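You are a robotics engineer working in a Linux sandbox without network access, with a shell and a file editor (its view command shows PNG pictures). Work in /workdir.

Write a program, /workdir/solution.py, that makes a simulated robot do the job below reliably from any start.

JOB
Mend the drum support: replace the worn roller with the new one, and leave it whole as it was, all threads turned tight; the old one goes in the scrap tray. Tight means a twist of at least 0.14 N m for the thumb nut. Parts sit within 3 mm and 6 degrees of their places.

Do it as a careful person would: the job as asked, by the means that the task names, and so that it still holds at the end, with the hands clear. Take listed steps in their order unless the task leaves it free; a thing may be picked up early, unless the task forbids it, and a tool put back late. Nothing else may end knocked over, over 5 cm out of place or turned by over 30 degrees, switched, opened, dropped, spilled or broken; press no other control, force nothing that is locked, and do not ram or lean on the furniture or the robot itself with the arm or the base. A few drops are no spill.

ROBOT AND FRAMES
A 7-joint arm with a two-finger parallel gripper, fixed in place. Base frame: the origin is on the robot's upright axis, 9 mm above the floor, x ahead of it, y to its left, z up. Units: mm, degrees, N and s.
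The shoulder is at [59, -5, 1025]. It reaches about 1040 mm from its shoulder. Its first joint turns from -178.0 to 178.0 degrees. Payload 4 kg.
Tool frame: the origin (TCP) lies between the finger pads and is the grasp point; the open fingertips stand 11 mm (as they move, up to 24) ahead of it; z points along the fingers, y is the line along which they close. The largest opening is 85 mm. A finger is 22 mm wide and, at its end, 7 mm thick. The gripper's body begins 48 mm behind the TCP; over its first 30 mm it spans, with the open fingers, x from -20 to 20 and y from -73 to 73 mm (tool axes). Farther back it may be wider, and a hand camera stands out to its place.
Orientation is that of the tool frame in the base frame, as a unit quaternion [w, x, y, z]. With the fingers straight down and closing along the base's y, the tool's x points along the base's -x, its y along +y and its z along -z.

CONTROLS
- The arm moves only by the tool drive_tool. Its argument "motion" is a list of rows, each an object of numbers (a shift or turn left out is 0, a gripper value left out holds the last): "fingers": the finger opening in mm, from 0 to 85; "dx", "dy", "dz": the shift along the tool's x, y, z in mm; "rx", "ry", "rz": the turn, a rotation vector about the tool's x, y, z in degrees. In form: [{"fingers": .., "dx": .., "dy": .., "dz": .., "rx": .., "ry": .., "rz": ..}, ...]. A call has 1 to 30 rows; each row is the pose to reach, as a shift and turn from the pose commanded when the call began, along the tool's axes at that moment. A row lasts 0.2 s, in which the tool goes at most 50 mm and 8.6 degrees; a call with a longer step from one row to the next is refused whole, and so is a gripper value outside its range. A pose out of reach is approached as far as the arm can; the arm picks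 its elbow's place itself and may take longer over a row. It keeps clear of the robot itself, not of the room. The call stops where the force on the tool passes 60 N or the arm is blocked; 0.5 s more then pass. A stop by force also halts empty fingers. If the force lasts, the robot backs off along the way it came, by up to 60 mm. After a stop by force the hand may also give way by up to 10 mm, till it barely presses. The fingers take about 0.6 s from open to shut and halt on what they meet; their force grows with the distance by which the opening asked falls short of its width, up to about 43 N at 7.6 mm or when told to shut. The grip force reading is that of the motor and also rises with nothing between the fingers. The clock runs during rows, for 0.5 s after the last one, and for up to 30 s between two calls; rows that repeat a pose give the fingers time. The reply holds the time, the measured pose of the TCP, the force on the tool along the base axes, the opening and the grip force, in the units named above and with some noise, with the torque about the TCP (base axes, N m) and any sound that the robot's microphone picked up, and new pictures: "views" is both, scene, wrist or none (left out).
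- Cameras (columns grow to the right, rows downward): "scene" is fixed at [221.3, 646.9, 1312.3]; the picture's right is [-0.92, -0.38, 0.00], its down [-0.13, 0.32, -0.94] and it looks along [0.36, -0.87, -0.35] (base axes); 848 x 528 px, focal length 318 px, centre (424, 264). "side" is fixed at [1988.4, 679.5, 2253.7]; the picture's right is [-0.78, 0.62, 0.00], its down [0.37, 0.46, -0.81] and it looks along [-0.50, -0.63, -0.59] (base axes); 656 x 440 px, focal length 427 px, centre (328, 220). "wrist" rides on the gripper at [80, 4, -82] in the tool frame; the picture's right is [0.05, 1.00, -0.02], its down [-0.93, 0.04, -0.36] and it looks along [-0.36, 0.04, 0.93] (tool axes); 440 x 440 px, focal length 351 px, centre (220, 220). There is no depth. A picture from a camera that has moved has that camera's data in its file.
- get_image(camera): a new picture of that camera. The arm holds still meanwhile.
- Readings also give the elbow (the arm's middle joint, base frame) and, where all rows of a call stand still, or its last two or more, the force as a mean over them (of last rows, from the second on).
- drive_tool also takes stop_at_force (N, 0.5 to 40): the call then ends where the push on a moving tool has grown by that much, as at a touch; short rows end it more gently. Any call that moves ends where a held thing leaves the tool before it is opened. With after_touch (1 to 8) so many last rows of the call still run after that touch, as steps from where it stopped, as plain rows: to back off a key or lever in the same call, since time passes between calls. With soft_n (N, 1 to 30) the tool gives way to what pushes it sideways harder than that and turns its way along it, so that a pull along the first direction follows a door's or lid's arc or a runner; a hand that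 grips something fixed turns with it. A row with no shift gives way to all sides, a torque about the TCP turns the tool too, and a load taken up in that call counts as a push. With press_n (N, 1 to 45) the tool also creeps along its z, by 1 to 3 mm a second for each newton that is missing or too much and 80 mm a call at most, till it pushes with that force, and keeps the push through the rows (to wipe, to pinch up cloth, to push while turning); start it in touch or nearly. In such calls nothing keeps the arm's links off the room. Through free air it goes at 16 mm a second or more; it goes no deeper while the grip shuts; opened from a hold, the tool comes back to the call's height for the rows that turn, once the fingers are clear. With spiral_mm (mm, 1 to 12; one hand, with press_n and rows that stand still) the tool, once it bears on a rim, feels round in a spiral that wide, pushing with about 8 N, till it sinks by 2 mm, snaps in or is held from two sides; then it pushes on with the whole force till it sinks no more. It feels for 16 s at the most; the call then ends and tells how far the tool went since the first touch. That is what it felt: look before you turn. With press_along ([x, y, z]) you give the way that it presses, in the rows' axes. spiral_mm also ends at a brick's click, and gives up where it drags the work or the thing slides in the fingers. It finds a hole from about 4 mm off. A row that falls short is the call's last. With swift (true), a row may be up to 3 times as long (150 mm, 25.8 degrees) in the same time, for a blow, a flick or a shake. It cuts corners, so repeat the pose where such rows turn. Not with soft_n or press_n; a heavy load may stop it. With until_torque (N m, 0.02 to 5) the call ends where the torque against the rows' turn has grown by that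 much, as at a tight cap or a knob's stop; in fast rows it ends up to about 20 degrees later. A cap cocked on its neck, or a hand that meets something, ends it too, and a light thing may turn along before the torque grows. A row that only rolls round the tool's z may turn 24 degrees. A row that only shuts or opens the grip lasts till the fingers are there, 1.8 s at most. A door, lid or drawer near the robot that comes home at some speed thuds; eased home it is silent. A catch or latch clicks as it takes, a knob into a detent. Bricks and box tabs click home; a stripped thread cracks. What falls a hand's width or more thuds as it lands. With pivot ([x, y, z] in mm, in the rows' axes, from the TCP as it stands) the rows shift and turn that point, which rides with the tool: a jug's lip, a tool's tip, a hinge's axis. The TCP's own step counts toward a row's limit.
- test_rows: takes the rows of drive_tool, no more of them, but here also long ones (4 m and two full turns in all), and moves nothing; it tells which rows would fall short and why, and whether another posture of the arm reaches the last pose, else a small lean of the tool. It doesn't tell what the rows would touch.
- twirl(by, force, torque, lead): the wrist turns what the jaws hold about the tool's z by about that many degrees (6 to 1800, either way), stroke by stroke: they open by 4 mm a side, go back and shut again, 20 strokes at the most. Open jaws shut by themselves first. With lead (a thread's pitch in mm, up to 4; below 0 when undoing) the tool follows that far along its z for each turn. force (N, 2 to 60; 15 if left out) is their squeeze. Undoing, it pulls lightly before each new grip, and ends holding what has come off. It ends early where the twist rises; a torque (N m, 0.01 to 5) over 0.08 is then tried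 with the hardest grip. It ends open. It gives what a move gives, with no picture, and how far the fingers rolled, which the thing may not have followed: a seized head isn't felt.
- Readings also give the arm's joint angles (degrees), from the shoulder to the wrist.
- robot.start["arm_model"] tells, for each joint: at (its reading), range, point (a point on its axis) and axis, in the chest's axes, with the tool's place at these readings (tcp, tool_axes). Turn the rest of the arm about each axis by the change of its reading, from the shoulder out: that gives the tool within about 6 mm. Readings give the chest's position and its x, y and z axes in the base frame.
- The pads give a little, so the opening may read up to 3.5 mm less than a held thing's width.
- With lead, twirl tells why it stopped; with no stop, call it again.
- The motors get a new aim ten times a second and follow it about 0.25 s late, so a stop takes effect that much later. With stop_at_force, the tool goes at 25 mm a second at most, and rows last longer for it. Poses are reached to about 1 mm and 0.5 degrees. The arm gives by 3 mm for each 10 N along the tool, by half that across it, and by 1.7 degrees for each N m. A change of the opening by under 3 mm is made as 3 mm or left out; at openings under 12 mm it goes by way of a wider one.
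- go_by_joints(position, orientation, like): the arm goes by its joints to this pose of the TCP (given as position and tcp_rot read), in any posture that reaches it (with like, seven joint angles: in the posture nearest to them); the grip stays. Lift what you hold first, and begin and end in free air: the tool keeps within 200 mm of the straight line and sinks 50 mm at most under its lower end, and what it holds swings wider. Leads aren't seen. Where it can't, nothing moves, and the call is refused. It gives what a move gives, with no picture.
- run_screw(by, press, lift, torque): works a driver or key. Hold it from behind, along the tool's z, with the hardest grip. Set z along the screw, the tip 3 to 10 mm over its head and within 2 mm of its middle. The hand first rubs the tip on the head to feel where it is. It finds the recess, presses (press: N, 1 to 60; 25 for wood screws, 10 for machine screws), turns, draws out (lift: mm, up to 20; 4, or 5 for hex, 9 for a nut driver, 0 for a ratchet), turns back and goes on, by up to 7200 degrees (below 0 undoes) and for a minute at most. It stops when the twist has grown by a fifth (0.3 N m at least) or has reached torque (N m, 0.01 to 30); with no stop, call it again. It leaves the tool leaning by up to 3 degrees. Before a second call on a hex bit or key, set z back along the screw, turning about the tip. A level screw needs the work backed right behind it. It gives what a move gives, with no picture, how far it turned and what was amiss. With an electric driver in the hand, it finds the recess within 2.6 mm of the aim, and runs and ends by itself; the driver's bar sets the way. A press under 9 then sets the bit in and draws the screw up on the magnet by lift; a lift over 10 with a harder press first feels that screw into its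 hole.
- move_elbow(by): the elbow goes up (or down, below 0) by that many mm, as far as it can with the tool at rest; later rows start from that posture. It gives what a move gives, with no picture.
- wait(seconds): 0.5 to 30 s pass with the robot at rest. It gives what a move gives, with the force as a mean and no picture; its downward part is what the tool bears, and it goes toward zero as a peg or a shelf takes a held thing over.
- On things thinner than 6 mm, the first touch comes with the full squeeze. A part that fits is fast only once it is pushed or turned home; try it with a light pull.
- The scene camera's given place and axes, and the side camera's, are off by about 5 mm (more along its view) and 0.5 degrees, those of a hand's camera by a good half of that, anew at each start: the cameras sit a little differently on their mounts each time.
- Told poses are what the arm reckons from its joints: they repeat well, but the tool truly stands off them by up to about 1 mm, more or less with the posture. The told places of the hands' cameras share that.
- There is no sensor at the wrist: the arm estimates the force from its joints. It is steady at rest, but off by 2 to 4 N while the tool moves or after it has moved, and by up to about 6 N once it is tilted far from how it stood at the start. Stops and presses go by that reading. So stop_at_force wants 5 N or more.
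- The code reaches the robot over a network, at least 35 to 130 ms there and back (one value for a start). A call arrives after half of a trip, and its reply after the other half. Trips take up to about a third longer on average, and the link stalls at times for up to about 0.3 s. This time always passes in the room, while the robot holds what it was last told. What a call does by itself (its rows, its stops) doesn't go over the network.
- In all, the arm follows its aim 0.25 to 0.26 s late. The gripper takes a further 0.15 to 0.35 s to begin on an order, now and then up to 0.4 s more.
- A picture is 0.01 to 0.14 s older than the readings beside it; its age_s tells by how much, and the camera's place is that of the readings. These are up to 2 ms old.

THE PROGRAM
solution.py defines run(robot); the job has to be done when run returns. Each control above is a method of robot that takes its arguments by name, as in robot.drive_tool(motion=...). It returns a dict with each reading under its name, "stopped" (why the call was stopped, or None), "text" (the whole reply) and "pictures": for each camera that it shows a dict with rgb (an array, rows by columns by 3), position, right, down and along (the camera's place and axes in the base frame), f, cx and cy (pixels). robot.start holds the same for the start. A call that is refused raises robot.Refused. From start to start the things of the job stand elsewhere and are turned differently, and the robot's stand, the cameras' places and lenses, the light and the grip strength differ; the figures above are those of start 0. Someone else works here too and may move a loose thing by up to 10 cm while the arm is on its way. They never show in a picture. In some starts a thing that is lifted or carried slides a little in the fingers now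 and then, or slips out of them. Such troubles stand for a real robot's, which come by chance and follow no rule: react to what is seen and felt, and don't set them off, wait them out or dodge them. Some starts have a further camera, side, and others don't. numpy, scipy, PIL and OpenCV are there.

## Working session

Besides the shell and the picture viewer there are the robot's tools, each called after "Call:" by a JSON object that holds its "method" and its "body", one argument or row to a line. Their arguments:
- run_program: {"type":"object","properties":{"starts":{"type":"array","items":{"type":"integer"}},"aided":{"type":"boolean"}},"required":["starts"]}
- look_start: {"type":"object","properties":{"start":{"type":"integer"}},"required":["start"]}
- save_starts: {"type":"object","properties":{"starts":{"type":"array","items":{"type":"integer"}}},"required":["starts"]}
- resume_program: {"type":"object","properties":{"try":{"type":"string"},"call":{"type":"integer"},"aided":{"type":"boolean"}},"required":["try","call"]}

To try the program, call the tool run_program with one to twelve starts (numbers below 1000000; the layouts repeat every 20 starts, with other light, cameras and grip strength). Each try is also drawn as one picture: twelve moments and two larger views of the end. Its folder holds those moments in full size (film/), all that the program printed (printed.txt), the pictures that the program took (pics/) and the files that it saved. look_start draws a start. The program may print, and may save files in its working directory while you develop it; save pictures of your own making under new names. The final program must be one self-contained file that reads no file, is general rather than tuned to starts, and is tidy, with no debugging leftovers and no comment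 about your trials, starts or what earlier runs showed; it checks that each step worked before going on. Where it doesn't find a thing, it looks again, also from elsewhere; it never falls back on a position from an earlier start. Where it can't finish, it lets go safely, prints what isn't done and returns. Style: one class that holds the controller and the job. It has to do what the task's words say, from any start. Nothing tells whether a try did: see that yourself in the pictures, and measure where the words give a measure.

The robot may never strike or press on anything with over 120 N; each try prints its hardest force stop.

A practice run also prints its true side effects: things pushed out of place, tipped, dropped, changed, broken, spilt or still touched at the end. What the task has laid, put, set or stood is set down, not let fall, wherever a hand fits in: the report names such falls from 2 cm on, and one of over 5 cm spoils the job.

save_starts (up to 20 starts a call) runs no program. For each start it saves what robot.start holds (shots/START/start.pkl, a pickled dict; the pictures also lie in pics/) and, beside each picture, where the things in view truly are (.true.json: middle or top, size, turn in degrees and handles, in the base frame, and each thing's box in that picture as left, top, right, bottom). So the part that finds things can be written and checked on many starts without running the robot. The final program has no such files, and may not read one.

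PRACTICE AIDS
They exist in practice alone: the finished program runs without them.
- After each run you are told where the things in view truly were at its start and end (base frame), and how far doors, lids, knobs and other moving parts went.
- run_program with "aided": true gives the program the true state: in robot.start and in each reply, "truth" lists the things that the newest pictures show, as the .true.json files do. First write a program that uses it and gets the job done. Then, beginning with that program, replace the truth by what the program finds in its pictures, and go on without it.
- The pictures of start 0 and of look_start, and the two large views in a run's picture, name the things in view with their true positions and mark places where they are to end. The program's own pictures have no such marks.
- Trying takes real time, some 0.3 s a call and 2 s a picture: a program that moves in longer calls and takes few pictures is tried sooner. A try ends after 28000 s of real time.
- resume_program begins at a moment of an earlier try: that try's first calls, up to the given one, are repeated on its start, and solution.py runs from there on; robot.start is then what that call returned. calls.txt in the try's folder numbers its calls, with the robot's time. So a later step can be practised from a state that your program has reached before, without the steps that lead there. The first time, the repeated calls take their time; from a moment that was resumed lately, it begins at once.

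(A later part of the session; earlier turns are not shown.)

```bash
cd /workdir && ls runs | tail -20 && wc -l dev/main.py && cat dev/build.sh
```

```text
017_start58
017_start59
017_start60
017_start61
018_start0
018_start1
018_start2
018_start4
018_start5
018_start6
018_start7
018_start8
019_start10
019_start11
019_start12
019_start13
019_start14
019_start15
019_start16
019_start9
1404 dev/main.py
#!/bin/sh
cd /workdir
if [ "$1" = final ]; then grep -v '#DBG' dev/main.py > solution.py
elif [ "$1" = stress ]; then (cat dev/main.py dev/wrap.py; sed "s/NDROPS/$2/; s/SEED/$3/" dev/stress.py) > solution.py
else cat dev/main.py dev/wrap.py > solution.py; fi
python -m py_compile solution.py && wc -l solution.py
```

```bash
cd /workdir && sed -n 1,520p dev/main.py
```

```text
"""Replaces the worn roller of a dryer's drum support and screws the support together again.

All things are found in the wrist camera's pictures by fitting edge models to them.
Units are mm, degrees, N and N m. The bracket's x axis points at the end that is mended.
"""
from contextlib import suppress
from types import SimpleNamespace as Record

import cv2
import numpy as np
from scipy.optimize import least_squares
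from scipy.spatial.transform import Rotation


class DrumSupportRepair:
    UP = np.array([0.0, 0.0, 1.0])
    BENCH_LEVELS = (715, 745, 775)  # heights at which the first sweep looks for the bracket
    TRAVEL = 135                    # height of the TCP over the board while it crosses the work
    OVERVIEW = 290                  # the same for pictures of a wide area
    SWING = 150                     # how far the wrist rolls with ease, either way from camera outward

    # Nominal sizes; the scale of the actual parts is measured.
    STUD_X, STUD_TOP, PITCH = 70.0, 76.0, 1.25
    # seat: height of the foot when mounted; waist: of the widest band; tips: of the gripping fingertips;
    # tint: bounds on red against blue, relative to the steel plate, on a ring (radius, height).
    PARTS = {
        'worn roller': Record(seat=18, height=22, width=55.7, waist=11, tips=4, ring=(13, 21), tint=(0.06, 1)),
        'new roller': Record(seat=18, height=22, width=55.7, waist=11, tips=4, ring=(13, 21), tint=(-1, 0.06)),
        'spacer': Record(seat=40, height=16, width=22, waist=8, tips=3, ring=(8.5, 16), tint=(-1, -0.07)),
        'bar': Record(seat=56, height=18, width=8, waist=9, tips=8, ring=(8, 5), tint=(-1, 1)),
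        'nut': Record(seat=61, height=16, width=28, waist=11, tips=5, ring=(10, 16), tint=(-0.07, 1)),
    }
    TIGHT = 0.14                    # twist that a tight nut bears
    IN_TRAY = 36                    # how far from the tray's middle a roller within its walls can be

    def __init__(self, robot):
        self.robot = robot
        self.reply = robot.start
        self.arm = self.size_up_arm()
        self.shapes = self.make_shapes()
        self.bias = np.zeros(6)     # error of the wrist camera's told place and axes
        self.scale = 0.965
        self.bracket = None
        self.mounted = {}           # (kind, end) -> how far the part stands above its seat
        self.loose = {}             # (kind, end) -> the part as last seen or set down
        self.tray = None
        self.held = None            # the part in the fingers, with its pose in the tool frame
        self.thread = {}            # nut -> height over its seat at which it came off
        self.steel_tint = 0.0
        self.board = None
        self.slant = 0              # how far the fingers are tipped toward the camera's side
        self.adopt_measured_pose()

    # ------------------------------------------------------------------ geometry

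    @staticmethod
    def bearing(vector):
        return np.degrees(np.arctan2(vector[1], vector[0]))

    @staticmethod
    def direction(angle):
        return np.array([np.cos(np.radians(angle)), np.sin(np.radians(angle)), 0.0])

    @staticmethod
    def nearest(angle, to, period=360):
        return to + (angle - to + period / 2) % period - period / 2

    @staticmethod
    def rotation(vector):
        return cv2.Rodrigues(np.radians(np.asarray(vector, float)))[0]

    @staticmethod
    def ring(radius, z, count, x=0.0, facing=0):
        """Edge rows of a level circle; facing 1 shows only its near side, -1 its far side."""
        angle = np.arange(count) * 2 * np.pi / count
        out = np.c_[np.cos(angle), np.sin(angle), np.zeros(count)]
        return np.c_[out * radius + [x, 0, z], np.cross([0, 0, 1], out), out * facing, np.ones(count)]

    @staticmethod
    def line(start, stop, count, brightness=1.0):
        along = np.subtract(stop, start) / np.linalg.norm(np.subtract(stop, start))
        return np.c_[np.linspace(start, stop, count), np.tile([*along, 0, 0, 0, brightness], (count, 1))]

    def lying(self, walls):
        """Edge rows of cylinders (radius, from, to) along x: the near halves of the rims, and the outline."""
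        rows = []
        for radius, start, stop in walls:
            outline = np.vstack([self.ring(radius, z, 36, facing=5.8) for z in np.arange(start + 1, stop - 0.5, 1.2)])
            outline[:, 3:6] = self.UP
            rows += [outline] + [self.ring(radius, z, int(3 * radius), facing=1) for z in (start, stop)]
        rows = np.vstack(rows)
        rows[:, :9] = np.round(rows[:, :9].reshape(-1, 3) @ self.rotation((0, 90, 0)).T, 6).reshape(-1, 9)
        rows[:, 2] += walls[0][0]
        return [rows], [(0, 0, 11, walls[0][0], 0, 2 * walls[0][0])]

    def make_shapes(self):
        """Edges and bulk of each kind of thing at each tilt, with the origin in the middle of its foot.

        An edge row is a point, its tangent, its facing and the weight of brightness against colour;
        it shows where the facing's product with the direction to the eye is between 0 and 1.
        A bulk row is a level slice: x, y, half length, half width, rounding, height.
        """
        ring, line = self.ring, self.line
        plate, plate_bulk, tray_bulk, bar = [], [(0, 0, 125, 45, 0, 4.7)], [(0, 0, 50, 50, 7, 2)], []
        for side in (-1, 1):
            tray_bulk += [(54 * side, 0, 0, 52, 3, 27), (0, 54 * side, 52, 0, 3, 27)]
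            plate += [ring(4, 4.7, 20, x=112 * side),
                      line((125 * side, -36, 4.7), (125 * side, 36, 4.7), 14, 0.3),
                      line((-120, 45 * side, 11.3), (120, 45 * side, 11.3), 30, 0.15)]
            plate_bulk += [(0, 43.5 * side, 125, 1.5, 0, 11.3)]
            plate_bulk += [(self.STUD_X * side, 0, 0, 0, 5, z) for z in range(28, 77, 12)]
            bar += [ring(4.6, 5, 20, x=self.STUD_X * side),
                    line((88 * side, -10, 5), (88 * side, 10, 5), 8),
                    line((-85, 12 * side, 5), (85, 12 * side, 5), 30)]
        shapes = {
            ('plate', 0): (plate, plate_bulk),
            ('tray', 0): ([np.zeros((0, 10))], tray_bulk),
            ('bar', 0): (bar, [(0, 0, 88, 12, 0.5, 0), (0, 0, 88, 12, 0.5, 5), (0, 0, 28, 4, 0.5, 18)]),
            ('spacer', 0): ([ring(10.9, 15.5, 40, facing=-1), ring(10.9, 0.5, 40, facing=1), ring(5.5, 15.7, 18)],
                            [(0, 0, 0, 0, 10.8, z) for z in (1, 8, 16)]),
            ('spacer', 90): self.lying([(10.9, -7.7, 7.7)]),
            ('nut', 0): ([ring(13.9, 15.5, 48, facing=-1), ring(13.9, 6.2, 48, facing=1), ring(4.6, 15.5, 16)],
                         [(0, 0, 0, 0, 13.8, z) for z in (7, 16)]),
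            ('nut', 90): self.lying([(13.9, -4.8, 4.6), (8.7, -10.7, -5.5)]),
            ('nut', 180): ([ring(13.9, 9.7, 48, facing=-1), ring(13.9, 0.8, 48, facing=1), ring(4.4, 15.7, 16),
                            ring(8.6, 15.7, 32, facing=-1), ring(8.7, 10, 32, facing=1)],
                           [(0, 0, 0, 0, 13.8, z) for z in (1, 10)]),
        }
        for kind in ('worn roller', 'new roller'):
            shapes[kind, 0] = ([ring(27.85, 20, 48, facing=-1), ring(27.85, 2, 48, facing=1), ring(18.85, 21, 40),
                                ring(8.45, 21.4, 20)], [(0, 0, 0, 0, 27.5, z) for z in (2, 11, 20)])
            shapes[kind, 90] = self.lying([(27.85, -10.8, 10.8)])
        return {key: Record(edges=np.vstack(edges), bulk=np.array(bulk)) for key, (edges, bulk) in shapes.items()}

    def thing(self, kind, place, yaw=0.0, scale=None, tilt=0):
        """A thing that stands upright, or lies tipped by `tilt` toward its yaw."""
        shape = self.shapes[kind, tilt]
        return self.moved(Record(kind=kind, tilt=tilt, scale=scale or self.scale, **vars(shape)), place, yaw)

    def moved(self, thing, place, yaw=None, lean=(0, 0)):
        """The thing in another pose; `lean` is a level rotation vector, for one that rests on something."""
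        yaw = thing.yaw if yaw is None else yaw
        axes = self.rotation((*lean, 0)) @ self.rotation(yaw * self.UP)
        return Record(**{**vars(thing), 'place': np.array(place, float), 'yaw': yaw, 'lean': lean, 'axes': axes})

    @staticmethod
    def is_oblong(thing):
        return thing.kind == 'bar' or thing.tilt == 90

    def seated(self, part, rise=0.0, plate=None):
        """The part as it sits on the bracket, where the stud hides the edges of its bore."""
        (kind, end), plate = part, plate or self.bracket
        offset = plate.scale * np.array([end * self.STUD_X, 0, self.PARTS[kind].seat])
        thing = self.thing(kind, plate.place + plate.axes @ offset + rise * self.UP, plate.yaw, plate.scale)
        thing.edges = thing.edges[np.hypot(*thing.edges[:, :2].T) > 9]
        return thing

    def known_things(self, but=None):
        things = [self.bracket] + [self.seated(part, rise) for part, rise in self.mounted.items() if part != but]
        things += [thing for part, thing in self.loose.items() if part != but]
        return things + ([self.tray] if self.tray else [])

    @staticmethod
    def edges_of(things):
        return np.vstack([np.c_[t.place + t.scale * t.edges[:, :3] @ t.axes.T, t.edges[:, 3:6] @ t.axes.T,
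                                t.edges[:, 6:9] @ t.axes.T, t.edges[:, 9]] for t in things])

    def slices(self, things):
        for thing in things:
            for x, y, length, width, rounding, z in thing.scale * thing.bulk:
                yield Record(middle=thing.place + thing.axes @ [x, y, z], axes=thing.axes[:2, :2],
                             half=(length, width), rounding=rounding)

    @staticmethod
    def distance(points, piece):
        """Level distance of points from a slice, below zero inside it."""
        beyond = np.abs((points[..., :2] - piece.middle[:2]) @ piece.axes) - piece.half
        return np.linalg.norm(np.maximum(beyond, 0), axis=-1) - piece.rounding

    def gap(self, points, things, above=-np.inf):
        """Level distance of points from whatever of the things stands higher than `above`."""
        gaps = [self.distance(points, piece) for piece in self.slices(things) if piece.middle[2] > above]
        return np.min(gaps + [np.full(points.shape[:-1], 999.0)], axis=0)

    # ------------------------------------------------------------------ arm

    def size_up_arm(self):
        """The shoulder's place, the wrist's easy reach from it, and the length from wrist to TCP."""
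        model = self.reply['arm_model']
        foot, shoulder, _, elbow, _, wrist, _ = np.array(model['point'], float)
        return Record(shoulder=np.r_[foot[:2], shoulder[2]] + self.reply['chest position'],
                      reach=np.linalg.norm(elbow - shoulder) + np.linalg.norm(wrist - elbow) - 12,
                      hand=np.linalg.norm(model['tcp'] - wrist))

    def measured_pose(self):
        w, x, y, z = self.reply['tcp_rot']
        return np.array(self.reply['position'], float), Rotation.from_quat([x, y, z, w]).as_matrix()

    def adopt_measured_pose(self):
        """After a stop, rows count from where the tool is; the last joint tells the wrist's winding."""
        self.place, self.axes = self.measured_pose()
        winding = self.bearing(self.place) + self.reply['joint angles'][6]
        self.heading = self.nearest(self.bearing(self.axes[:, 0]), winding)

    @staticmethod
    def fingertips(opening):
        """How far the fingertips stand ahead of the TCP."""
        return np.sqrt(57.5 ** 2 - (opening / 2 - 5.5) ** 2) - 33

    def width(self, kind):
        return self.PARTS[kind].width * self.scale

    def waist(self, kind, tilt):
        """Height of the middle of a round part's widest band."""
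        part = self.PARTS[kind]
        return self.scale * {0: part.waist, 90: part.width / 2, 180: part.height - part.waist}[tilt]

    def grip_height(self, kind, tilt=0):
        """Height of the TCP over the foot of a gripped part."""
        tips = max(self.waist(kind, tilt) - 6, 2) if tilt else self.PARTS[kind].tips
        return tips + self.fingertips(self.width(kind))

    def lean_at(self, places):
        """How far the tool has to lean outward for the wrist to stay within reach."""
        span = places - self.arm.shoulder
        length = np.linalg.norm(span, axis=-1)
        cosine = (length ** 2 + self.arm.hand ** 2 - self.arm.reach ** 2) / (2 * length * self.arm.hand)
        return np.degrees(np.maximum(np.arccos(-span[..., 2] / length) - np.arccos(np.clip(cosine, -1, 1)), 0))

    def attitude(self, place, heading):
        """Tool axes with the fingers down and the camera toward `heading`, leaning out where it must."""
        x = self.direction(heading)
        axes = np.column_stack([x, np.cross(x, self.UP), -self.UP]) @ self.rotation((0, self.slant, 0))
        return self.rotation(self.lean_at(place) * self.direction(self.bearing(place - self.arm.shoulder) - 90)) @ axes

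    def drive(self, poses, fingers=None, **options):
        """Runs rows of shift and turn; tells whether they all ran."""
        rows = [dict(zip(('dx', 'dy', 'dz', 'rx', 'ry', 'rz'), map(float, pose))) for pose in poses]
        if fingers is not None:
            rows[0]['fingers'] = float(min(fingers, 85))
        self.reply = self.robot.drive_tool(motion=rows, **options)
        arrived = not (self.reply['stopped'] or self.fell_short())
        if arrived:
            self.place = self.place + self.axes @ poses[-1][:3]
            self.axes = self.axes @ self.rotation(poses[-1][3:])
        else:
            self.adopt_measured_pose()
        self.heed_slip()
        return arrived

    def fell_short(self):
        return 'out of reach' in self.reply['text']

    def heed_slip(self):
        """Opens the fingers at once when a part has left them, or they might carry off a stud in its place."""
        if self.held and not self.held.fallen and not self.grips(self.held.thing.kind):
            self.log(' LOST', self.held.part, self.reply['gripper_width'])  #DBG
            self.held.fallen = self.moved(self.carried(), np.r_[self.place[:2], self.bracket.place[2]])
            self.set_fingers(self.open_width(self.held.thing.kind))

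    def glide(self, place, heading, step, **options):
        """One straight move, turning on the way."""
        shift = self.axes.T @ (place - self.place)
        turn = Rotation.from_matrix(self.axes.T @ self.attitude(place, heading)).as_rotvec(degrees=True)
        count = int(np.clip(np.ceil(max(np.linalg.norm(shift) / step, np.linalg.norm(turn) / 8)), 1, 30))
        arrived = self.drive([np.r_[shift, turn] * (row + 1) / count for row in range(count)], **options)
        if arrived:
            self.heading = heading
        return arrived

    def roll(self, angle, press=0.0, advance=0.0, step=23.9, **options):
        """Rolls the tool, clockwise from above, after going down by `press` and while going down by `advance`."""
        count = int(np.ceil(abs(angle) / step))
        shares = np.arange(0 if press else 1, count + 1) / count
        arrived = self.drive([np.array([0, 0, press + advance * k, 0, 0, angle * k]) for k in shares], **options)
        if arrived:
            self.heading -= angle
        return arrived

    def move(self, place, heading=None, fingers=None):
        """Goes straight to a place through free air, then rolls what is left to the heading."""
        heading = self.heading if heading is None else heading
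        for _ in range(4):
            on_the_way = min(np.linalg.norm(place - self.place) / 5 + 2, 150)
            passing = self.heading + np.clip(heading - self.heading, -on_the_way, on_the_way)
            if self.glide(place, passing, 40, fingers=fingers):
                if abs(passing - heading) < 0.01 or self.roll(passing - heading):
                    return
            if self.fell_short():
                self.reply = self.robot.move_elbow(by=200)
        raise RuntimeError('the arm could not get where it had to go')

    def take_posture(self, place):
        """Goes to a place high up with the elbow over the shoulder, which leaves all joints room both ways."""
        heading = self.inward(place)
        x, y, z, w = Rotation.from_matrix(self.attitude(place, heading)).as_quat().tolist()
        like = [float(angle) for angle in (self.bearing(place), 20, 0, 80, 0, 80, heading - self.bearing(place))]
        with suppress(RuntimeError):
            self.move(place, heading, 85)
        with suppress(self.robot.Refused):
            self.reply = self.robot.go_by_joints(position=place.tolist(), orientation=[w, x, y, z], like=like)
        self.adopt_measured_pose()

    def rise(self, height=TRAVEL):
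        level = self.bracket.place[2] + height
        if self.place[2] < level - 1:
            self.move(np.r_[self.place[:2], level])

    def travel(self, place, heading, height=TRAVEL, fingers=None):
        """Crosses the work to stand `height` over the board at a place."""
        self.rise()
        self.move(np.r_[place[:2], self.bracket.place[2] + height], self.nearest(heading, self.bearing(place)), fingers)

    def inward(self, place):
        """The nearest easy heading at a place that has the camera on the robot's side, looking out."""
        return self.bearing(place) + np.copysign(self.SWING, self.heading - self.bearing(self.place))

    def feel_to(self, level, step=2.0, force=6):
        """Goes up or down to a level, slowly; tells whether the tool was stopped."""
        return not self.glide(np.r_[self.place[:2], level], self.heading, step, stop_at_force=force)

    def blocked_before(self, level, step=2.0, force=6):
        """Feels the way to a level; the arm's own friction can stop it too, so only a stop that recurs counts."""
        stops = [np.inf]
        while self.feel_to(level, min(step, 2) if len(stops) > 1 else step, force):
            if np.abs(np.subtract(stops, self.place[2])).min() < 1:
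                return True
            stops.append(self.place[2])
            self.log('  stop at', self.place[2] - level, self.reply['wrist_force'])  #DBG
        return False

    def centre_on(self, place, yaw=None, tolerance=0.4):
        """Brings the held part, or else the TCP, over a place; each move errs anew, so corrections are damped."""
        for attempt in range(3):
            position = self.carried().place if self.held else self.measured_pose()[0]
            axes = self.carried().axes if self.held else self.measured_pose()[1]
            miss = place - position
            twist = 0 if yaw is None else self.nearest(yaw - self.bearing(axes[:, 0]), 0, 180)
            if np.linalg.norm(miss[:2]) < tolerance and abs(twist) < 0.7 * tolerance:
                return
            shift = 0.4 * miss if attempt else miss + 0.5 * (self.measured_pose()[0] - self.place)
            self.move(self.place + shift * [1, 1, 0], self.heading + twist * (0.4 if attempt else 1))

    def set_fingers(self, opening):
        self.drive([np.zeros(6)], fingers=opening)

    def carried(self):
        """The held part in the base frame."""
        position, axes = self.measured_pose()
        place, axes = position + axes @ self.held.place, axes @ self.held.axes
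        thing = self.moved(self.held.thing, place, self.bearing(axes[:, 0]))
        thing.axes = axes
        return thing

    def note_held(self, part, thing):
        position, axes = self.measured_pose()
        self.held = Record(part=part, place=axes.T @ (thing.place - position), axes=axes.T @ thing.axes,
                           thing=self.thing(thing.kind, thing.place, tilt=thing.tilt), fallen=None)

    def grips(self, kind):
        return -4 < self.reply['gripper_width'] - self.width(kind) < 2.5

    # ------------------------------------------------------------------ camera

    def look(self):
        self.drive([np.zeros(6)], views='wrist')
        picture = self.reply['pictures']['wrist']
        rgb = cv2.GaussianBlur(np.asarray(picture['rgb'], np.float32), (0, 0), 0.7)
        red, green, blue = cv2.split(rgb)
        return Record(rgb=rgb, features=np.dstack([rgb.mean(2), 0.7 * (red - blue), green - (red + blue) / 2]),
                      eye=np.array(picture['position'], float), focal=picture['f'],
                      axes=np.column_stack([picture['right'], picture['down'], picture['along']]),
                      centre=np.array([picture['cx'], picture['cy']]) - 0.5, tool=self.measured_pose(),
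                      opening=self.reply['gripper_width'], held=[self.carried()] if self.held else [])

    def look_at(self, place, height, heading=None, ahead=30):
        """A picture from over a place, or as near as the arm gets; it lies `ahead` of the TCP toward the camera."""
        heading = self.inward(place) if heading is None else heading
        stand = (place - ahead * self.direction(heading))[:2]
        radius = np.linalg.norm(stand)
        with suppress(RuntimeError):
            self.travel(stand * np.clip(radius, 380, 740) / radius, heading, height, None if self.held else 85)
        return self.look()

    def camera(self, view, bias=None):
        bias = self.bias if bias is None else bias
        return view.eye + view.axes @ bias[:3], view.axes @ self.rotation(bias[3:])

    def project(self, view, points, bias=None):
        eye, axes = self.camera(view, bias)
        local = (points - eye) @ axes
        return view.centre + view.focal * local[..., :2] / np.maximum(local[..., 2:], 1)

    @staticmethod
    def sample(image, pixels):
        return cv2.remap(image, pixels.astype(np.float32), None, cv2.INTER_CUBIC, borderMode=cv2.BORDER_REPLICATE)

    def in_sight(self, view, points, covers=()):
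        """Which points lie in the picture, hidden neither by the fingers nor by the covering things."""
        eye = self.camera(view)[0]
        pixels = self.project(view, points)
        seen = ((pixels > 4) & (pixels < np.array(view.rgb.shape[1::-1]) - 5)).all(-1)
        depth = points[..., 2:] - eye[2]
        for piece in self.slices(covers):
            crossing = eye + (points - eye) * (piece.middle[2] - eye[2]) / depth
            seen &= (points[..., 2] > piece.middle[2] - 3) | (self.distance(crossing, piece) >= 0)
        position, axes = view.tool
        eye, points = (eye - position) @ axes, (points - position) @ axes
        for x in (11, 0, -11):
            crossing = eye + (points - eye) * (eye[0] - x) / np.maximum(eye[0] - points[..., :1], 1e-3)
            aside, z = np.abs(crossing[..., 1]) - view.opening / 2, crossing[..., 2]
            finger = (aside > -1) & (z < np.where(aside < 12, self.fingertips(view.opening) + 2, -8))
            seen &= ~(finger & (points[..., 0] < x + 1))
        return seen

    def share_in_sight(self, view, things):
        return self.in_sight(view, self.edges_of(things)[:, :3], view.held).mean()

    def plan(self, view, image, middle, half, cell):
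        """The image redrawn on a level grid round `middle` (columns along x), and where that is in sight."""
        steps = np.arange(-half, half + 1) * float(cell)
        points = middle + np.dstack([*np.meshgrid(steps, steps), np.zeros((len(steps),) * 2)])
        blur = max(0.4 * cell * view.focal / (view.eye[2] - middle[2]), 0.1)
        redrawn = self.sample(cv2.GaussianBlur(image, (0, 0), blur), self.project(view, points))
        return redrawn, self.in_sight(view, points, view.held)

    @staticmethod
    def tint(rgb):
        return (rgb[..., 0] - rgb[..., 2]) / (rgb.sum(-1) + 30)

    def tint_at(self, view, thing, points):
        pixels = self.project(view, thing.place + thing.scale * np.asarray(points)[:, :3] @ thing.axes.T)
        return np.median(self.tint(self.sample(view.rgb, pixels[None])))

    def has_its_colour(self, view, thing):
        part = self.PARTS[thing.kind]
        skin = self.ring(3, part.width, 12) if thing.tilt == 90 else self.ring(*part.ring, 24)
        tint = self.tint_at(view, thing, skin) - self.steel_tint
        self.log('   tint', thing.kind, tint)  #DBG
        return part.tint[0] < tint < part.tint[1]

    # ------------------------------------------------------------------ model fitting

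    @staticmethod
    def showing(edges, to_eye):
        facing = (edges[:, 6:9] * to_eye).sum(1) / np.linalg.norm(to_eye, axis=-1)
        return (facing >= 0) & (facing <= 1)

    def trace(self, view, things, covers, bias, reach):
        """For each model edge point in sight, the picture's edge within `reach` pixels across it."""
        edges = self.edges_of(things)
        showing = self.showing(edges, self.camera(view, bias)[0] - edges[:, :3])
        index = np.flatnonzero(showing & self.in_sight(view, edges[:, :3], [*things, *covers]))
        if not len(index):
            return Record(index=index, pixels=np.zeros((0, 2)), across=np.zeros((0, 2)), expected=0)
        pixels = self.project(view, edges[index, :3], bias)
        along = self.project(view, edges[index, :3] + 0.1 * edges[index, 3:6], bias) - pixels
        along /= np.linalg.norm(along, axis=1, keepdims=True)
        across = along[:, ::-1] * [-1, 1]
        offsets = np.arange(-reach - 1, reach + 1.01, 0.25)
        grid = pixels[:, None] + offsets[:, None] * across[:, None]
        profile = np.mean([self.sample(view.features, grid + k * along[:, None]) for k in (-1, 0, 1)], axis=0)
        change = profile[:, 4:] - profile[:, :-4]
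        change[..., 0] *= edges[index, 9:]
        strength, offsets = np.linalg.norm(change, axis=2), offsets[3:-3]
        before, here, after = strength[:, :-2], strength[:, 1:-1], strength[:, 2:]
        merit = here * ((here >= before) & (here > after) & (here > 3)) * np.exp(-0.7 * (offsets / reach) ** 2)
        exact = offsets + 0.125 * (before - after) / np.minimum(before - 2 * here + after, -1e-6)
        best = np.arange(len(index)), merit.argmax(1)
        found = merit[best] > 0
        return Record(index=index[found], pixels=(pixels + exact[best][:, None] * across)[found],
                      across=across[found], expected=len(index))

    def fit(self, views, model, guess, spread, covers=(), reaches=(6, 4, 2.5, 1.5, 1.5), bias=None):
        """Adjusts the numbers of `model` (numbers -> things) till its edges lie on those of the views.

        `spread` is how far each number may be off; `bias` (numbers -> camera error) fits the camera too.
        Returns the numbers and, for each view, the share of the expected edges that it bears out.
        """
        guess, spread = np.array(guess, float), np.array(spread, float)
        bias = bias or (lambda _: self.bias)
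        unit, state = np.eye(len(guess)), np.zeros(len(guess))

        def misses(at, traces):
            numbers = guess + spread * at
            points = self.edges_of(model(numbers))[:, :3]
            return [((self.project(view, points[t.index], bias(numbers)) - t.pixels) * t.across).sum(1)
                    for view, t in zip(views, traces)]

        for reach in reaches:
            numbers = guess + spread * state
            traces = [self.trace(view, model(numbers), covers, bias(numbers), reach) for view in views]
            miss = np.concatenate(misses(state, traces))
            slope = np.column_stack([np.concatenate(misses(state + 1e-3 * d, traces)) - miss for d in unit]) / 1e-3
            noise = max(0.35, reach / 5)
            for _ in range(3):
                weighted = slope.T / (9 * (noise ** 2 + miss ** 2))
                change = -np.linalg.solve(weighted @ slope + unit, weighted @ miss + state)
                state, miss = state + change, miss + slope @ change
        support = [(np.abs(miss) < 1).sum() / max(t.expected, 30) for miss, t in zip(misses(state, traces), traces)]
        self.log_fit(views, model(guess + spread * state), traces, bias(guess + spread * state), support)  #DBG
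        return guess + spread * state, np.array(support)

    def refine(self, views, thing, shift=3, lift=0, turn=3, lean=0, **options):
        """A thing with its pose, which may be off by so much, fitted to the views, and its support in the last."""
        def model(numbers):
            return [self.moved(thing, numbers[:3], numbers[3], numbers[4:])]

        spread = (shift, shift, lift, 10 if thing.tilt == 90 else turn * self.is_oblong(thing), lean, lean)
        numbers, support = self.fit(views, model, [*thing.place, thing.yaw, *thing.lean], spread, **options)
        return model(numbers)[0], support[-1]

    def refine_loose(self, views, thing, reaches):
        """Fits a loose part as lying flat or, where that is borne out far better, as leaning on something."""
        fits = [self.refine(views, self.moved(thing, thing.place), lift=4.5, reaches=reaches)]
        flat, support = fits[0]
        if support < 0.8 and thing.tilt != 90 and self.has_its_colour(views[0], thing):
            guesses = [thing] + [self.moved(flat, flat.place - 3 * np.cross(axis, self.UP), lean=16 * axis[:2])
                                 for axis in map(self.direction, range(0, 360, 72))]
            fits += [self.refine(views, guess, shift=8, lift=10, lean=15, reaches=(6, 5, 4, 3, 2, 1.5, 1.5))
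```

```bash
cd /workdir && sed -n 520,940p dev/main.py
```

```text
            fits += [self.refine(views, guess, shift=8, lift=10, lean=15, reaches=(6, 5, 4, 3, 2, 1.5, 1.5))
                     for guess in guesses]
        return max(fits, key=lambda fit: fit[1] - 0.15 * any(fit[0].lean))

    def candidates(self, view, things, middle, radius, cell, yaws, count=4):
        """The likeliest places and yaws, within `radius` of `middle`, of things modelled round the origin."""
        edges = self.edges_of(things)
        edges = edges[self.showing(edges, self.UP)]
        edges = edges[[self.gap(point, things, point[2] + 3) >= 0 for point in edges[:, :3]]]
        extent = int(np.hypot(*edges[:, :2].T).max() / cell) + 2
        half = int(radius / cell)
        levels = np.round(edges[:, 2] / (5 * cell))
        layers = []
        for level in np.unique(levels):
            layer = edges[levels == level]
            plan, seen = self.plan(view, view.features, middle + layer[:, 2].mean() * self.UP, half + extent, cell)
            slope = (cv2.Sobel(plan, -1, 1, 0) + 1j * cv2.Sobel(plan, -1, 0, 1)) / 8
            grain = -seen.astype(float) * (slope ** 2).sum(2) / ((np.abs(slope) ** 2).sum(2) + 25)
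            layers.append((layer, cv2.GaussianBlur(np.float32(np.dstack([grain.real, grain.imag])), (0, 0), 0.6)))
        best, best_yaw = np.full((2, 2 * half + 1, 2 * half + 1), -np.inf)
        for yaw in yaws:
            turn, score = np.exp(1j * np.radians(yaw)), 0
            for layer, grain in layers:
                spots = np.round(layer[:, :2] @ [1, 1j] * turn / cell) + extent * (1 + 1j)
                wanted = (layer[:, 3:5] @ [1, 1j] * turn) ** 2
                template = np.zeros((2 * extent + 1, 2 * extent + 1, 2), np.float32)
                np.add.at(template, (spots.imag.astype(int), spots.real.astype(int)), np.c_[wanted.real, wanted.imag])
                score = score + cv2.matchTemplate(grain, template, cv2.TM_CCORR) / len(edges)
            best_yaw[score > best] = yaw
            best = np.maximum(best, score)
        found = []
        while len(found) < count and best.max() > 0.15:
            row, column = np.unravel_index(best.argmax(), best.shape)
            found.append((middle + cell * np.array([column - half, row - half, 0]), best_yaw[row, column]))
            self.log('   candidate', things[0].kind, *found[-1], best.max())  #DBG
            cv2.circle(best, (int(column), int(row)), int(15 / cell), 0, -1)
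        return found

    # ------------------------------------------------------------------ finding the bracket

    def whole_bracket(self, numbers, scale=None, nut_rises=None):
        """The untouched bracket at a place and yaw; the bar, and nuts of unknown height, only cover."""
        plate = self.thing('plate', numbers[:3], numbers[3], scale)
        rollers = [self.seated(('new roller', end), 0, plate) for end in (-1, 1)]
        nuts = [self.seated(('nut', end), rise, plate) for end, rise in zip((-1, 1), nut_rises or (0, 0))]
        covers = [self.seated(part, 0, plate) for part in (('bar', 0), ('spacer', -1), ('spacer', 1))]
        for thing in covers + ([] if nut_rises else nuts):
            thing.edges = thing.edges[:0]
        return [plate] + rollers + nuts + covers

    def spot_bracket(self, view, middles, radius, cell, yaws):
        """Place and yaw of the untouched bracket as this one picture shows it, or None."""
        fits = [self.fit([view], self.whole_bracket, [*place, yaw], (8, 8, 15, 3), reaches=(6, 5, 4, 3, 2, 1.5))
                for middle in middles
                for place, yaw in self.candidates(view, self.whole_bracket(np.zeros(4)), middle, radius, cell, yaws, 2)]
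        merits = [support[0] * min(1, 1.3 * self.share_in_sight(view, self.whole_bracket(numbers)))
                  for numbers, support in fits]
        self.log('  spot bracket', np.array(merits), fits[np.argmax(merits)][0] if fits else None)  #DBG
        return fits[np.argmax(merits)][0] if fits and max(merits) > 0.6 else None

    def sweep(self):
        """Looks round from high up, and yields each place and yaw at which the bracket seems to be."""
        first, high = self.bearing(self.place), (max(self.BENCH_LEVELS) + 320) * self.UP
        self.take_posture(480 * self.direction(first) + high)
        others = sorted((first + turn for turn in (-70, -35, 35, 70) if abs(first + turn) < 100), key=abs)
        for radius in (540, 620):
            for azimuth in [first] + others:
                out = self.direction(azimuth)
                self.move(radius * out + high, self.inward(out))
                middles = [(radius + 30) * out + level * self.UP for level in self.BENCH_LEVELS]
                view = self.look()
                numbers = self.spot_bracket(view, middles, 260, 3.5, range(0, 180, 3))
                if numbers is not None:
                    yield view, numbers

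    def reconcile(self, sightings):
        """Camera error, bracket pose and scale that agree with what each picture alone shows."""
        seen = [(view, self.project(view, self.edges_of(self.whole_bracket(numbers))[::12, :3]))
                for view, numbers in sightings]
        guess = np.r_[np.zeros(6), sightings[-1][1], self.scale]
        spread = np.array([3, 3, 3, 0.4, 0.4, 0.4, 30, 30, 30, 5, 0.03])

        def misses(numbers):
            points = self.edges_of(self.whole_bracket(numbers[6:10], numbers[10]))[::12, :3]
            return np.concatenate([(self.project(view, points, numbers[:6]) - pixels).ravel() / 3
                                   for view, pixels in seen] + [(numbers - guess) / spread])

        return least_squares(misses, guess, x_scale=spread).x

    def measure_bracket(self, view, numbers):
        """Looks at the bracket from three sides to fix its pose, its scale and the camera's error."""
        numbers[3] = yaw = self.nearest(numbers[3], self.bearing(numbers) - 90, 180)
        sightings = [(view, numbers)]
        self.bracket = self.thing('plate', numbers[:3], yaw)
        stations = [(180, 220, 0), (180, 140, -15), (90, 220, 0), (90, 135, 0), (0, 135, -15), (0, 220, 0)]
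        mirrored = self.heading < self.bearing(self.place)
        for turn, height, ahead in stations:
            view = self.look_at(self.bracket.place, height, yaw + (180 - turn if mirrored else turn), ahead)
            middles = [self.bracket.place + rise * self.UP for rise in (-9, 0, 9)]
            numbers = self.spot_bracket(view, middles, 30, 2.5, yaw + np.arange(-4, 5, 2))
            if numbers is None:
                return None
            sightings.append((view, numbers))
            joint = self.reconcile(sightings)
            self.bracket = self.thing('plate', joint[6:9], joint[9])
        views = [view for view, _ in sightings[1:]]
        self.log(' reconciled', joint)  #DBG
        joint, support = self.fit(views, lambda n: self.whole_bracket(n[6:10], n[10], list(n[11:])), [*joint, 1, 1],
                                  (3, 3, 3, 0.4, 0.4, 0.4, 3, 3, 1, 1, 0.01, 2, 2),
                                  reaches=(6, 5, 4, 3, 2, 1.5, 1.5), bias=lambda n: n[:6])
        self.log(' calibrated', joint, support)  #DBG
        if support.min() < 0.55:
            return None
        self.bias, self.scale = joint[:6], joint[10]
        self.bracket = self.thing('plate', joint[6:9], joint[9])
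        return views, joint[11:]

    def find_bracket(self):
        """Finds the bracket and tells its worn end by the tyre's colour. Returns the views taken."""
        measured = next(filter(None, (self.measure_bracket(*sighting) for sighting in self.sweep())), None)
        if not measured:
            raise RuntimeError('the drum support was not found')
        views, rises = measured
        tyre = [(x, y, 20) for x in (-8, -4, 0, 4, 8) for y in (-23, 23)]
        tints = [np.median([self.tint_at(view, self.seated(('new roller', end)), tyre) for view in views])
                 for end in (-1, 1)]
        steel = [(x, y, 4.7) for x in range(-30, 31, 10) for y in (-34, 34)]
        self.steel_tint = np.median([self.tint_at(view, self.bracket, steel) for view in views])
        self.log(' tints', np.array(tints), self.steel_tint)  #DBG
        if tints[0] > tints[1]:
            self.bracket, rises = self.thing('plate', self.bracket.place, self.bracket.yaw + 180), rises[::-1]
        self.mounted = {('new roller', -1): 0, ('worn roller', 1): 0, ('spacer', -1): 0, ('spacer', 1): 0,
                        ('bar', 0): 0, ('nut', -1): rises[0], ('nut', 1): rises[1]}
        return views

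    def touch_bracket(self):
        """Feels the top of the bar's rib, to tie the camera's heights to those of the fingertips."""
        bar = self.seated(('bar', 0))
        self.travel(bar.place, self.nearest(bar.yaw, self.heading, 180), fingers=0)
        view = self.track_bracket()
        bar = self.seated(('bar', 0))
        expected = bar.place[2] + self.PARTS['bar'].height * self.scale + self.fingertips(0)
        self.move(np.r_[bar.place[:2], expected + 28])
        if not self.blocked_before(expected - 28, step=1):
            raise RuntimeError('the bar was not felt where it was seen')
        error = (self.place[2] - expected) * self.UP
        self.log(' touch error', error[2], self.reply['wrist_force'])  #DBG
        self.bracket.place += error
        self.bias[:3] += view.axes.T @ error
        self.rise()

    def fit_bracket(self, view, place, yaw):
        """Fits the bracket in its present state, with the heights of its nuts; keeps the fit if it is good."""
        nuts = [part for part in self.mounted if part[0] == 'nut']
        centred = [part for part in (('new roller', -1), ('worn roller', 1)) if part in self.mounted]

        def model(numbers):
            plate = self.thing('plate', numbers[:3], numbers[3])
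            rises = {**self.mounted, **dict(zip(nuts, numbers[4:]))}
            things = {part: self.seated(part, rise, plate) for part, rise in rises.items()}
            for part in set(things) - set(nuts + centred):
                things[part].edges = things[part].edges[:0]
            return [plate, *things.values()]

        guess = [*place, yaw] + [self.mounted[nut] for nut in nuts]
        numbers, support = self.fit([view], model, guess, [2, 2, 0.01, 1] + [1.5] * len(nuts), view.held)
        self.log('  bracket', numbers - guess, numbers[4:], support)  #DBG
        if support[0] < 0.55:
            return False
        self.bracket = self.thing('plate', numbers[:3], numbers[3])
        self.mounted.update(zip(nuts, numbers[4:]))
        return True

    def track_bracket(self):
        """Updates the bracket's pose from here, or finds it anew from above. Returns the view from here."""
        view = self.look()
        if self.fit_bracket(view, self.bracket.place, self.bracket.yaw):
            return view
        place, yaw = self.bracket.place, self.bracket.yaw
        for turn in (180, 120, 240):
            wide = self.look_at(place, self.OVERVIEW, self.bearing(place) + turn, 50)
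            origin = self.thing('plate', np.zeros(3))
            model = [origin] + [self.seated(part, rise, origin) for part, rise in self.mounted.items()]
            if any(self.fit_bracket(wide, *found)
                   for found in self.candidates(wide, model, place, 140, 2.5, yaw + np.arange(-88, 89, 2))):
                return None
        raise RuntimeError('the drum support was lost from sight')

    def stand_over(self, part, heading, level, fingers=None):
        """Brings the tool, or what it holds, over a part's seat, checked by a picture from there."""
        for _ in range(4):
            seat = self.seated(part)
            if part[0] == 'bar':
                heading = self.nearest(seat.yaw, heading, 180)
            if np.linalg.norm((seat.place - self.place)[:2]) > 6:
                self.travel(seat.place, heading, fingers=fingers)
                heading = self.heading
            self.move(np.r_[self.place[:2], level], heading, fingers)
            view = self.track_bracket()
            if view and np.linalg.norm(self.seated(part).place - seat.place) < 4:
                return view
        raise RuntimeError('the drum support does not stay in place')

    # ------------------------------------------------------------------ finding the other things

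    def map_board(self, views, half=130, cell=4):
        """Maps how far each spot round the bracket is from anything that is not bare board."""
        middle, wood = self.bracket.place.copy(), np.zeros((2 * half + 1,) * 2, bool)
        steps = np.arange(-half, half + 1) * float(cell)
        points = middle + np.dstack([*np.meshgrid(steps, steps), np.zeros(wood.shape)])
        beside = np.abs(self.gap(points, [self.bracket]) - 25) < 15
        for view in views:
            rgb, seen = self.plan(view, view.rgb, middle, half, cell)
            if (beside & seen).sum() > 50:
                usual = np.median(rgb[beside & seen], axis=0)
                yellow = (rgb[..., 1] - rgb[..., 2]) / (rgb.sum(2) + 1) > 0.5 * (usual[1] - usual[2]) / usual.sum()
                wood |= seen & yellow & (self.tint(rgb) > 0.65 * self.tint(usual)) & (rgb.sum(2) > 0.6 * usual.sum())
        _, labels = cv2.connectedComponents(cv2.morphologyEx(wood.astype(np.uint8), cv2.MORPH_OPEN, np.ones((5, 5))))
        bare = np.isin(labels, labels[beside & (labels > 0)]).astype(np.uint8)
        if not bare.any():
            raise RuntimeError('the board was not found')
        _, (width, length), angle = cv2.minAreaRect(cv2.findNonZero(bare))
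        outward = self.direction(self.nearest(angle + 90 * (width > length), self.bearing(middle), 180))
        self.board = Record(points=points, cell=cell, room=cell * cv2.distanceTransform(bare, cv2.DIST_L2, 5),
                            outward=outward, far_edge=(points[bare > 0] @ outward).max())
        self.log(' board', cell * width, cell * length, self.bearing(outward) - 90, self.board.far_edge - middle @ outward)  #DBG
        self.log_image('board', np.minimum(self.board.room * 3 + bare * 60, 255))  #DBG

    def room_at(self, points):
        cells = np.round((points - self.board.points[0, 0]) / self.board.cell).astype(int)
        cells = np.clip(cells, 0, len(self.board.room) - 1)
        return self.board.room[cells[..., 1], cells[..., 0]]

    def lookouts(self):
        """Places from over which the board and the table round it are seen."""
        along = np.cross(self.board.outward, self.UP)
        return [self.bracket.place + x * along + y * self.board.outward
                for y in (0, -140, 70) for x in (200, -200, 0, 380, -380)]

    def spot_tray(self, view, half=150, cell=2):
        """The square, red tray as this picture shows it, or None, and whether all of it is in sight."""
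        middle = np.r_[view.tool[0][:2], self.bracket.place[2] + 26]
        rgb, seen = self.plan(view, view.rgb, middle, half, cell)
        red, green, blue = cv2.split(rgb)
        mask = seen & (red - green > 0.3 * red + 8) & (red - green > 2.5 * np.abs(green - blue))
        mask = cv2.morphologyEx(mask.astype(np.uint8), cv2.MORPH_CLOSE, np.ones((3, 3)))
        outlines = cv2.findContours(mask, cv2.RETR_EXTERNAL, cv2.CHAIN_APPROX_NONE)[0]
        for outline in sorted(outlines, key=cv2.contourArea, reverse=True):
            (column, row), sides, angle = cv2.minAreaRect(outline)
            place = np.r_[middle[:2] + cell * (np.array([column, row]) - half), self.bracket.place[2]]
            by_board = self.room_at(place + self.ring(85, 0, 16)[:, :3]).max() > 0
            if by_board and cell * min(sides) > 20 and 50 < cell * max(sides) < 145:
                whole = cell * min(sides) > 90 and min(sides) > 0.92 * max(sides)
                self.log('  tray', place, cell * np.array(sides), angle, whole)  #DBG
                return self.thing('tray', place, angle), whole
        return None, False

    def find_tray(self):
        """Looks from high up till the whole tray is seen. Returns that view."""
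        for place in ([self.tray.place] if self.tray else []) + self.lookouts():
            for ahead in (45, 45, 65):
                view = self.look_at(place, self.OVERVIEW, self.bearing(place), ahead)
                tray, whole = self.spot_tray(view)
                if not tray:
                    break
                if whole and np.linalg.norm(tray.place - place) < 40:
                    self.tray = tray
                    return view
                place = tray.place
        raise RuntimeError('the scrap tray was not found')

    def spot_part(self, view, part, middle, radius):
        """The loose part within `radius` of `middle`, on whichever face this picture shows it, or None."""
        kind = part[0]
        others = [thing for thing in self.known_things(but=part) if thing.kind not in ('plate', 'tray')]
        best, best_merit = None, 0
        for tilt in (0, 90, 180):
            if (kind, tilt) not in self.shapes or best_merit > 0.85:
                continue
            model = self.thing(kind, np.zeros(3), tilt=tilt)
            cell, yaws = 1.2, range(0, 360, 15 if tilt == 90 else 360)
            if kind == 'bar':
                cell, yaws = 2.0, self.loose[part].yaw + np.arange(-90, 90, 2)
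            poses = [(place, yaw) for place, yaw in self.candidates(view, [model], middle, radius, cell, yaws, 8)
                     if self.gap(place, others) > 4 and place @ self.board.outward < self.board.far_edge + 25]
            for place, yaw in poses + [(place, yaw + 180) for place, yaw in poses if tilt == 90]:
                thing, support = self.refine_loose([view], self.moved(model, place, yaw), (4, 2.5, 1.5, 1.5))
                in_sight = self.share_in_sight(view, [thing])
                support -= 0.1 * any(thing.lean)
                merit = support - np.linalg.norm(place - middle) / 2000
                self.log('  spot', kind, tilt, thing.place, thing.yaw, thing.lean, support, in_sight)  #DBG
                if support > 0.6 and in_sight > 0.6 and merit > best_merit and self.has_its_colour(view, thing):
                    best, best_merit = thing, merit
        return best

    def search(self, part):
        """Yields sightings of a loose part from high up: round where it was last, then all over the board."""
        for place in ([self.loose[part].place] if part in self.loose else []) + self.lookouts():
            place = np.r_[place[:2], self.bracket.place[2]]
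            thing = self.spot_part(self.look_at(place, self.OVERVIEW), part, place, 220)
            if thing:
                yield thing
        raise RuntimeError(f'the {part[0]} was not found')

    def survey(self, views):
        """Maps the free board and notes where the tray and the new roller are."""
        ends = [self.bracket.place + x * self.bracket.axes[:, 0] for x in (-200, 200)]
        wide = [(place, self.look_at(place, self.OVERVIEW, ahead=0)) for place in ends]
        self.map_board(views + [view for _, view in wide])
        roller = ('new roller', 1)
        for place, view in wide:
            self.tray = self.tray or self.spot_tray(view)[0]
            thing = self.spot_part(view, roller, place, 220)
            if thing:
                self.loose[roller] = thing
        self.find_tray()
        if roller not in self.loose:
            self.loose[roller] = next(self.search(roller))

    # ------------------------------------------------------------------ room for the hand

    def open_width(self, kind):
        return self.width(kind) + 13

    def hand_room(self, kind, places, heading, things):
        """Clearance of the open hand, down round a part, from the things and from the leaflet behind the board."""
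        half, foot = self.open_width(kind) / 2, np.max(places[..., 2])
        limbs = [(80 * self.direction(heading), 35, 65)]
        for aside in (self.direction(heading - 90), self.direction(heading + 90)):
            limbs += [((half + 3) * aside, 12, 2.5), ((half + 18) * aside, 16, 24), ((45 + half / 4) * aside, 18, 48)]
        return np.min([np.minimum(self.gap(places + offset, things, foot + height),
                                  self.board.far_edge + 40 - (places + offset) @ self.board.outward) - radius
                       for offset, radius, height in limbs], axis=0)

    def slant_room(self, places, heading, things):
        """Clearance of the hand as it swings over a part to tip it, which the arm can do only side on."""
        ahead = self.direction(heading)
        gaps = [self.gap(places + x * ahead, things, self.bracket.place[2] + 24) - 50 for x in range(-170, 150, 50)]
        side_on = np.abs(places @ ahead) < 0.45 * np.hypot(*places[:, :2].T)
        return np.where(side_on, np.min(gaps + [self.gap(places - 25 * ahead, things) - 50], axis=0), -99)

    def awkwardness(self, place, heading):
        """Cost, in mm of clearance, of the roll to a heading and of a wrist wound past its easy range."""
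        winding = self.nearest(heading - np.degrees(np.arctan2(place[..., 1], place[..., 0])), 0)
        return np.abs(winding - self.heading + self.bearing(self.place)) / 100 + 8 * (np.abs(winding) > self.SWING)

    def roomiest_grip(self, thing, things, failed=(), step=15):
        """The heading, in steps from a part's yaw, that leaves the hand most room, and an offset if it is cramped."""
        def merit(grip):
            room = self.hand_room(thing.kind, thing.place + grip.offset, grip.heading, things)
            room = min(room - 3, 0) - np.linalg.norm(grip.offset) / 2 if grip.offset.any() else min(room, 20)
            askew = abs(self.direction(grip.heading)[:2] @ thing.lean)
            repeats = np.sum(np.cos(np.radians(np.subtract(failed, grip.heading))) ** 8)
            return room - self.awkwardness(thing.place, grip.heading) - askew / 2 - 6 * repeats

        return max((Record(heading=heading, offset=ahead * self.direction(heading) + up * self.UP)
                    for heading in thing.yaw + np.arange(0, 360, 180 if self.is_oblong(thing) else step)
                    for ahead in (0, -5, 5) for up in (0, 4.5)), key=merit)

    def detour(self, part, places):
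        """Cost, in mm of clearance, of parking a part far from its seat or under the rollers' ways."""
        cost = np.linalg.norm(places - self.seated(part).place, axis=1) / 40
        stud = self.seated(('new roller', 1)).place[:2]
        for thing in filter(None, (self.tray, self.loose.get(('new roller', 1)))):
            way = thing.place[:2] - stud
            under = stud + np.outer(np.clip((places[:, :2] - stud) @ way / (way @ way + 1), 0, 1), way)
            cost += np.maximum(55 - np.linalg.norm(places[:, :2] - under, axis=1), 0) / 8
        return cost

    def free_spot(self, part, slanted=False):
        """The best place on the bare board for a part, and the heading to set it down with."""
        kind, things = part[0], self.known_things(but=part)
        if kind != 'bar' and ('bar', 0) in self.mounted and not slanted:
            things.append(self.thing('bar', *self.free_spot(('bar', 0))))
        places = self.board.points[::2, ::2][self.board.room[::2, ::2] > 12]
        places = places[(np.hypot(*places[:, :2].T) > 400) & (self.lean_at(places + self.TRAVEL * self.UP) == 0)]
        if kind == 'bar':
            headings, spine, radius = self.bracket.yaw + np.arange(0, 360, 10), np.linspace(-76, 76, 9), 14
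        else:
            headings, spine, radius = self.bracket.yaw + np.arange(0, 360, 30), [0], self.PARTS[kind].width / 2
        neighbours = [thing for other, thing in self.loose.items() if other != part]
        detour, choices = self.detour(part, places), []
        for heading in headings:
            body = places[:, None] + np.outer(spine, self.direction(heading))
            gaps = [self.room_at(body) + 5, self.gap(body, things) - 5, self.gap(body, neighbours) - 20]
            room = np.minimum(np.min(gaps, axis=(0, 2)) - radius, self.hand_room(kind, places, heading, things) + 5)
            if slanted:
                room = np.minimum(room, self.slant_room(places, heading, things) + 15)
            merit = np.minimum(room, 25) - detour - self.awkwardness(places, heading) - 99 * (room <= 0)
            choices += [(merit[k], room[k], places[k], heading) for k in np.argsort(merit)[-1:]]
        _, room, place, heading = max(choices, key=lambda choice: choice[0], default=(0, 0, None, None))
        self.log('  free spot', part, place, heading, room)  #DBG
        if room <= 0:
            raise RuntimeError(f'there is no room on the board for the {kind}')
        return place, heading

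    # ------------------------------------------------------------------ handling parts

    def let_go(self):
        """Opens the fingers round the held part, and returns it as it then stands."""
        thing, self.held = self.carried(), None
        self.set_fingers(self.open_width(thing.kind))
        return self.moved(thing, thing.place)

    def still_held(self):
        """Tells whether the part is still in the fingers; if not, notes where to look for it."""
        if self.held and self.held.fallen:
            self.loose[self.held.part] = self.held.fallen
            self.held = None
        return self.held is not None

    def see_in_hand(self, view, thing):
        return self.refine([view], thing, shift=1, turn=2, reaches=(3, 2, 1.5, 1.5))

    def grasp(self, part, thing, offset=0):
        """Lowers the open fingers round a part from straight above and shuts them; tells whether they hold it."""
        kind, yaw = part[0], thing.yaw if self.is_oblong(thing) else None
        height, waist = self.grip_height(kind, thing.tilt), self.waist(kind, thing.tilt)
        middle = thing.place + waist * thing.axes[:, 2] + offset
        level = middle[2] + height - waist
        place = middle - self.attitude(np.r_[middle[:2], level], self.heading)[:, 2] * (height - waist)
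```

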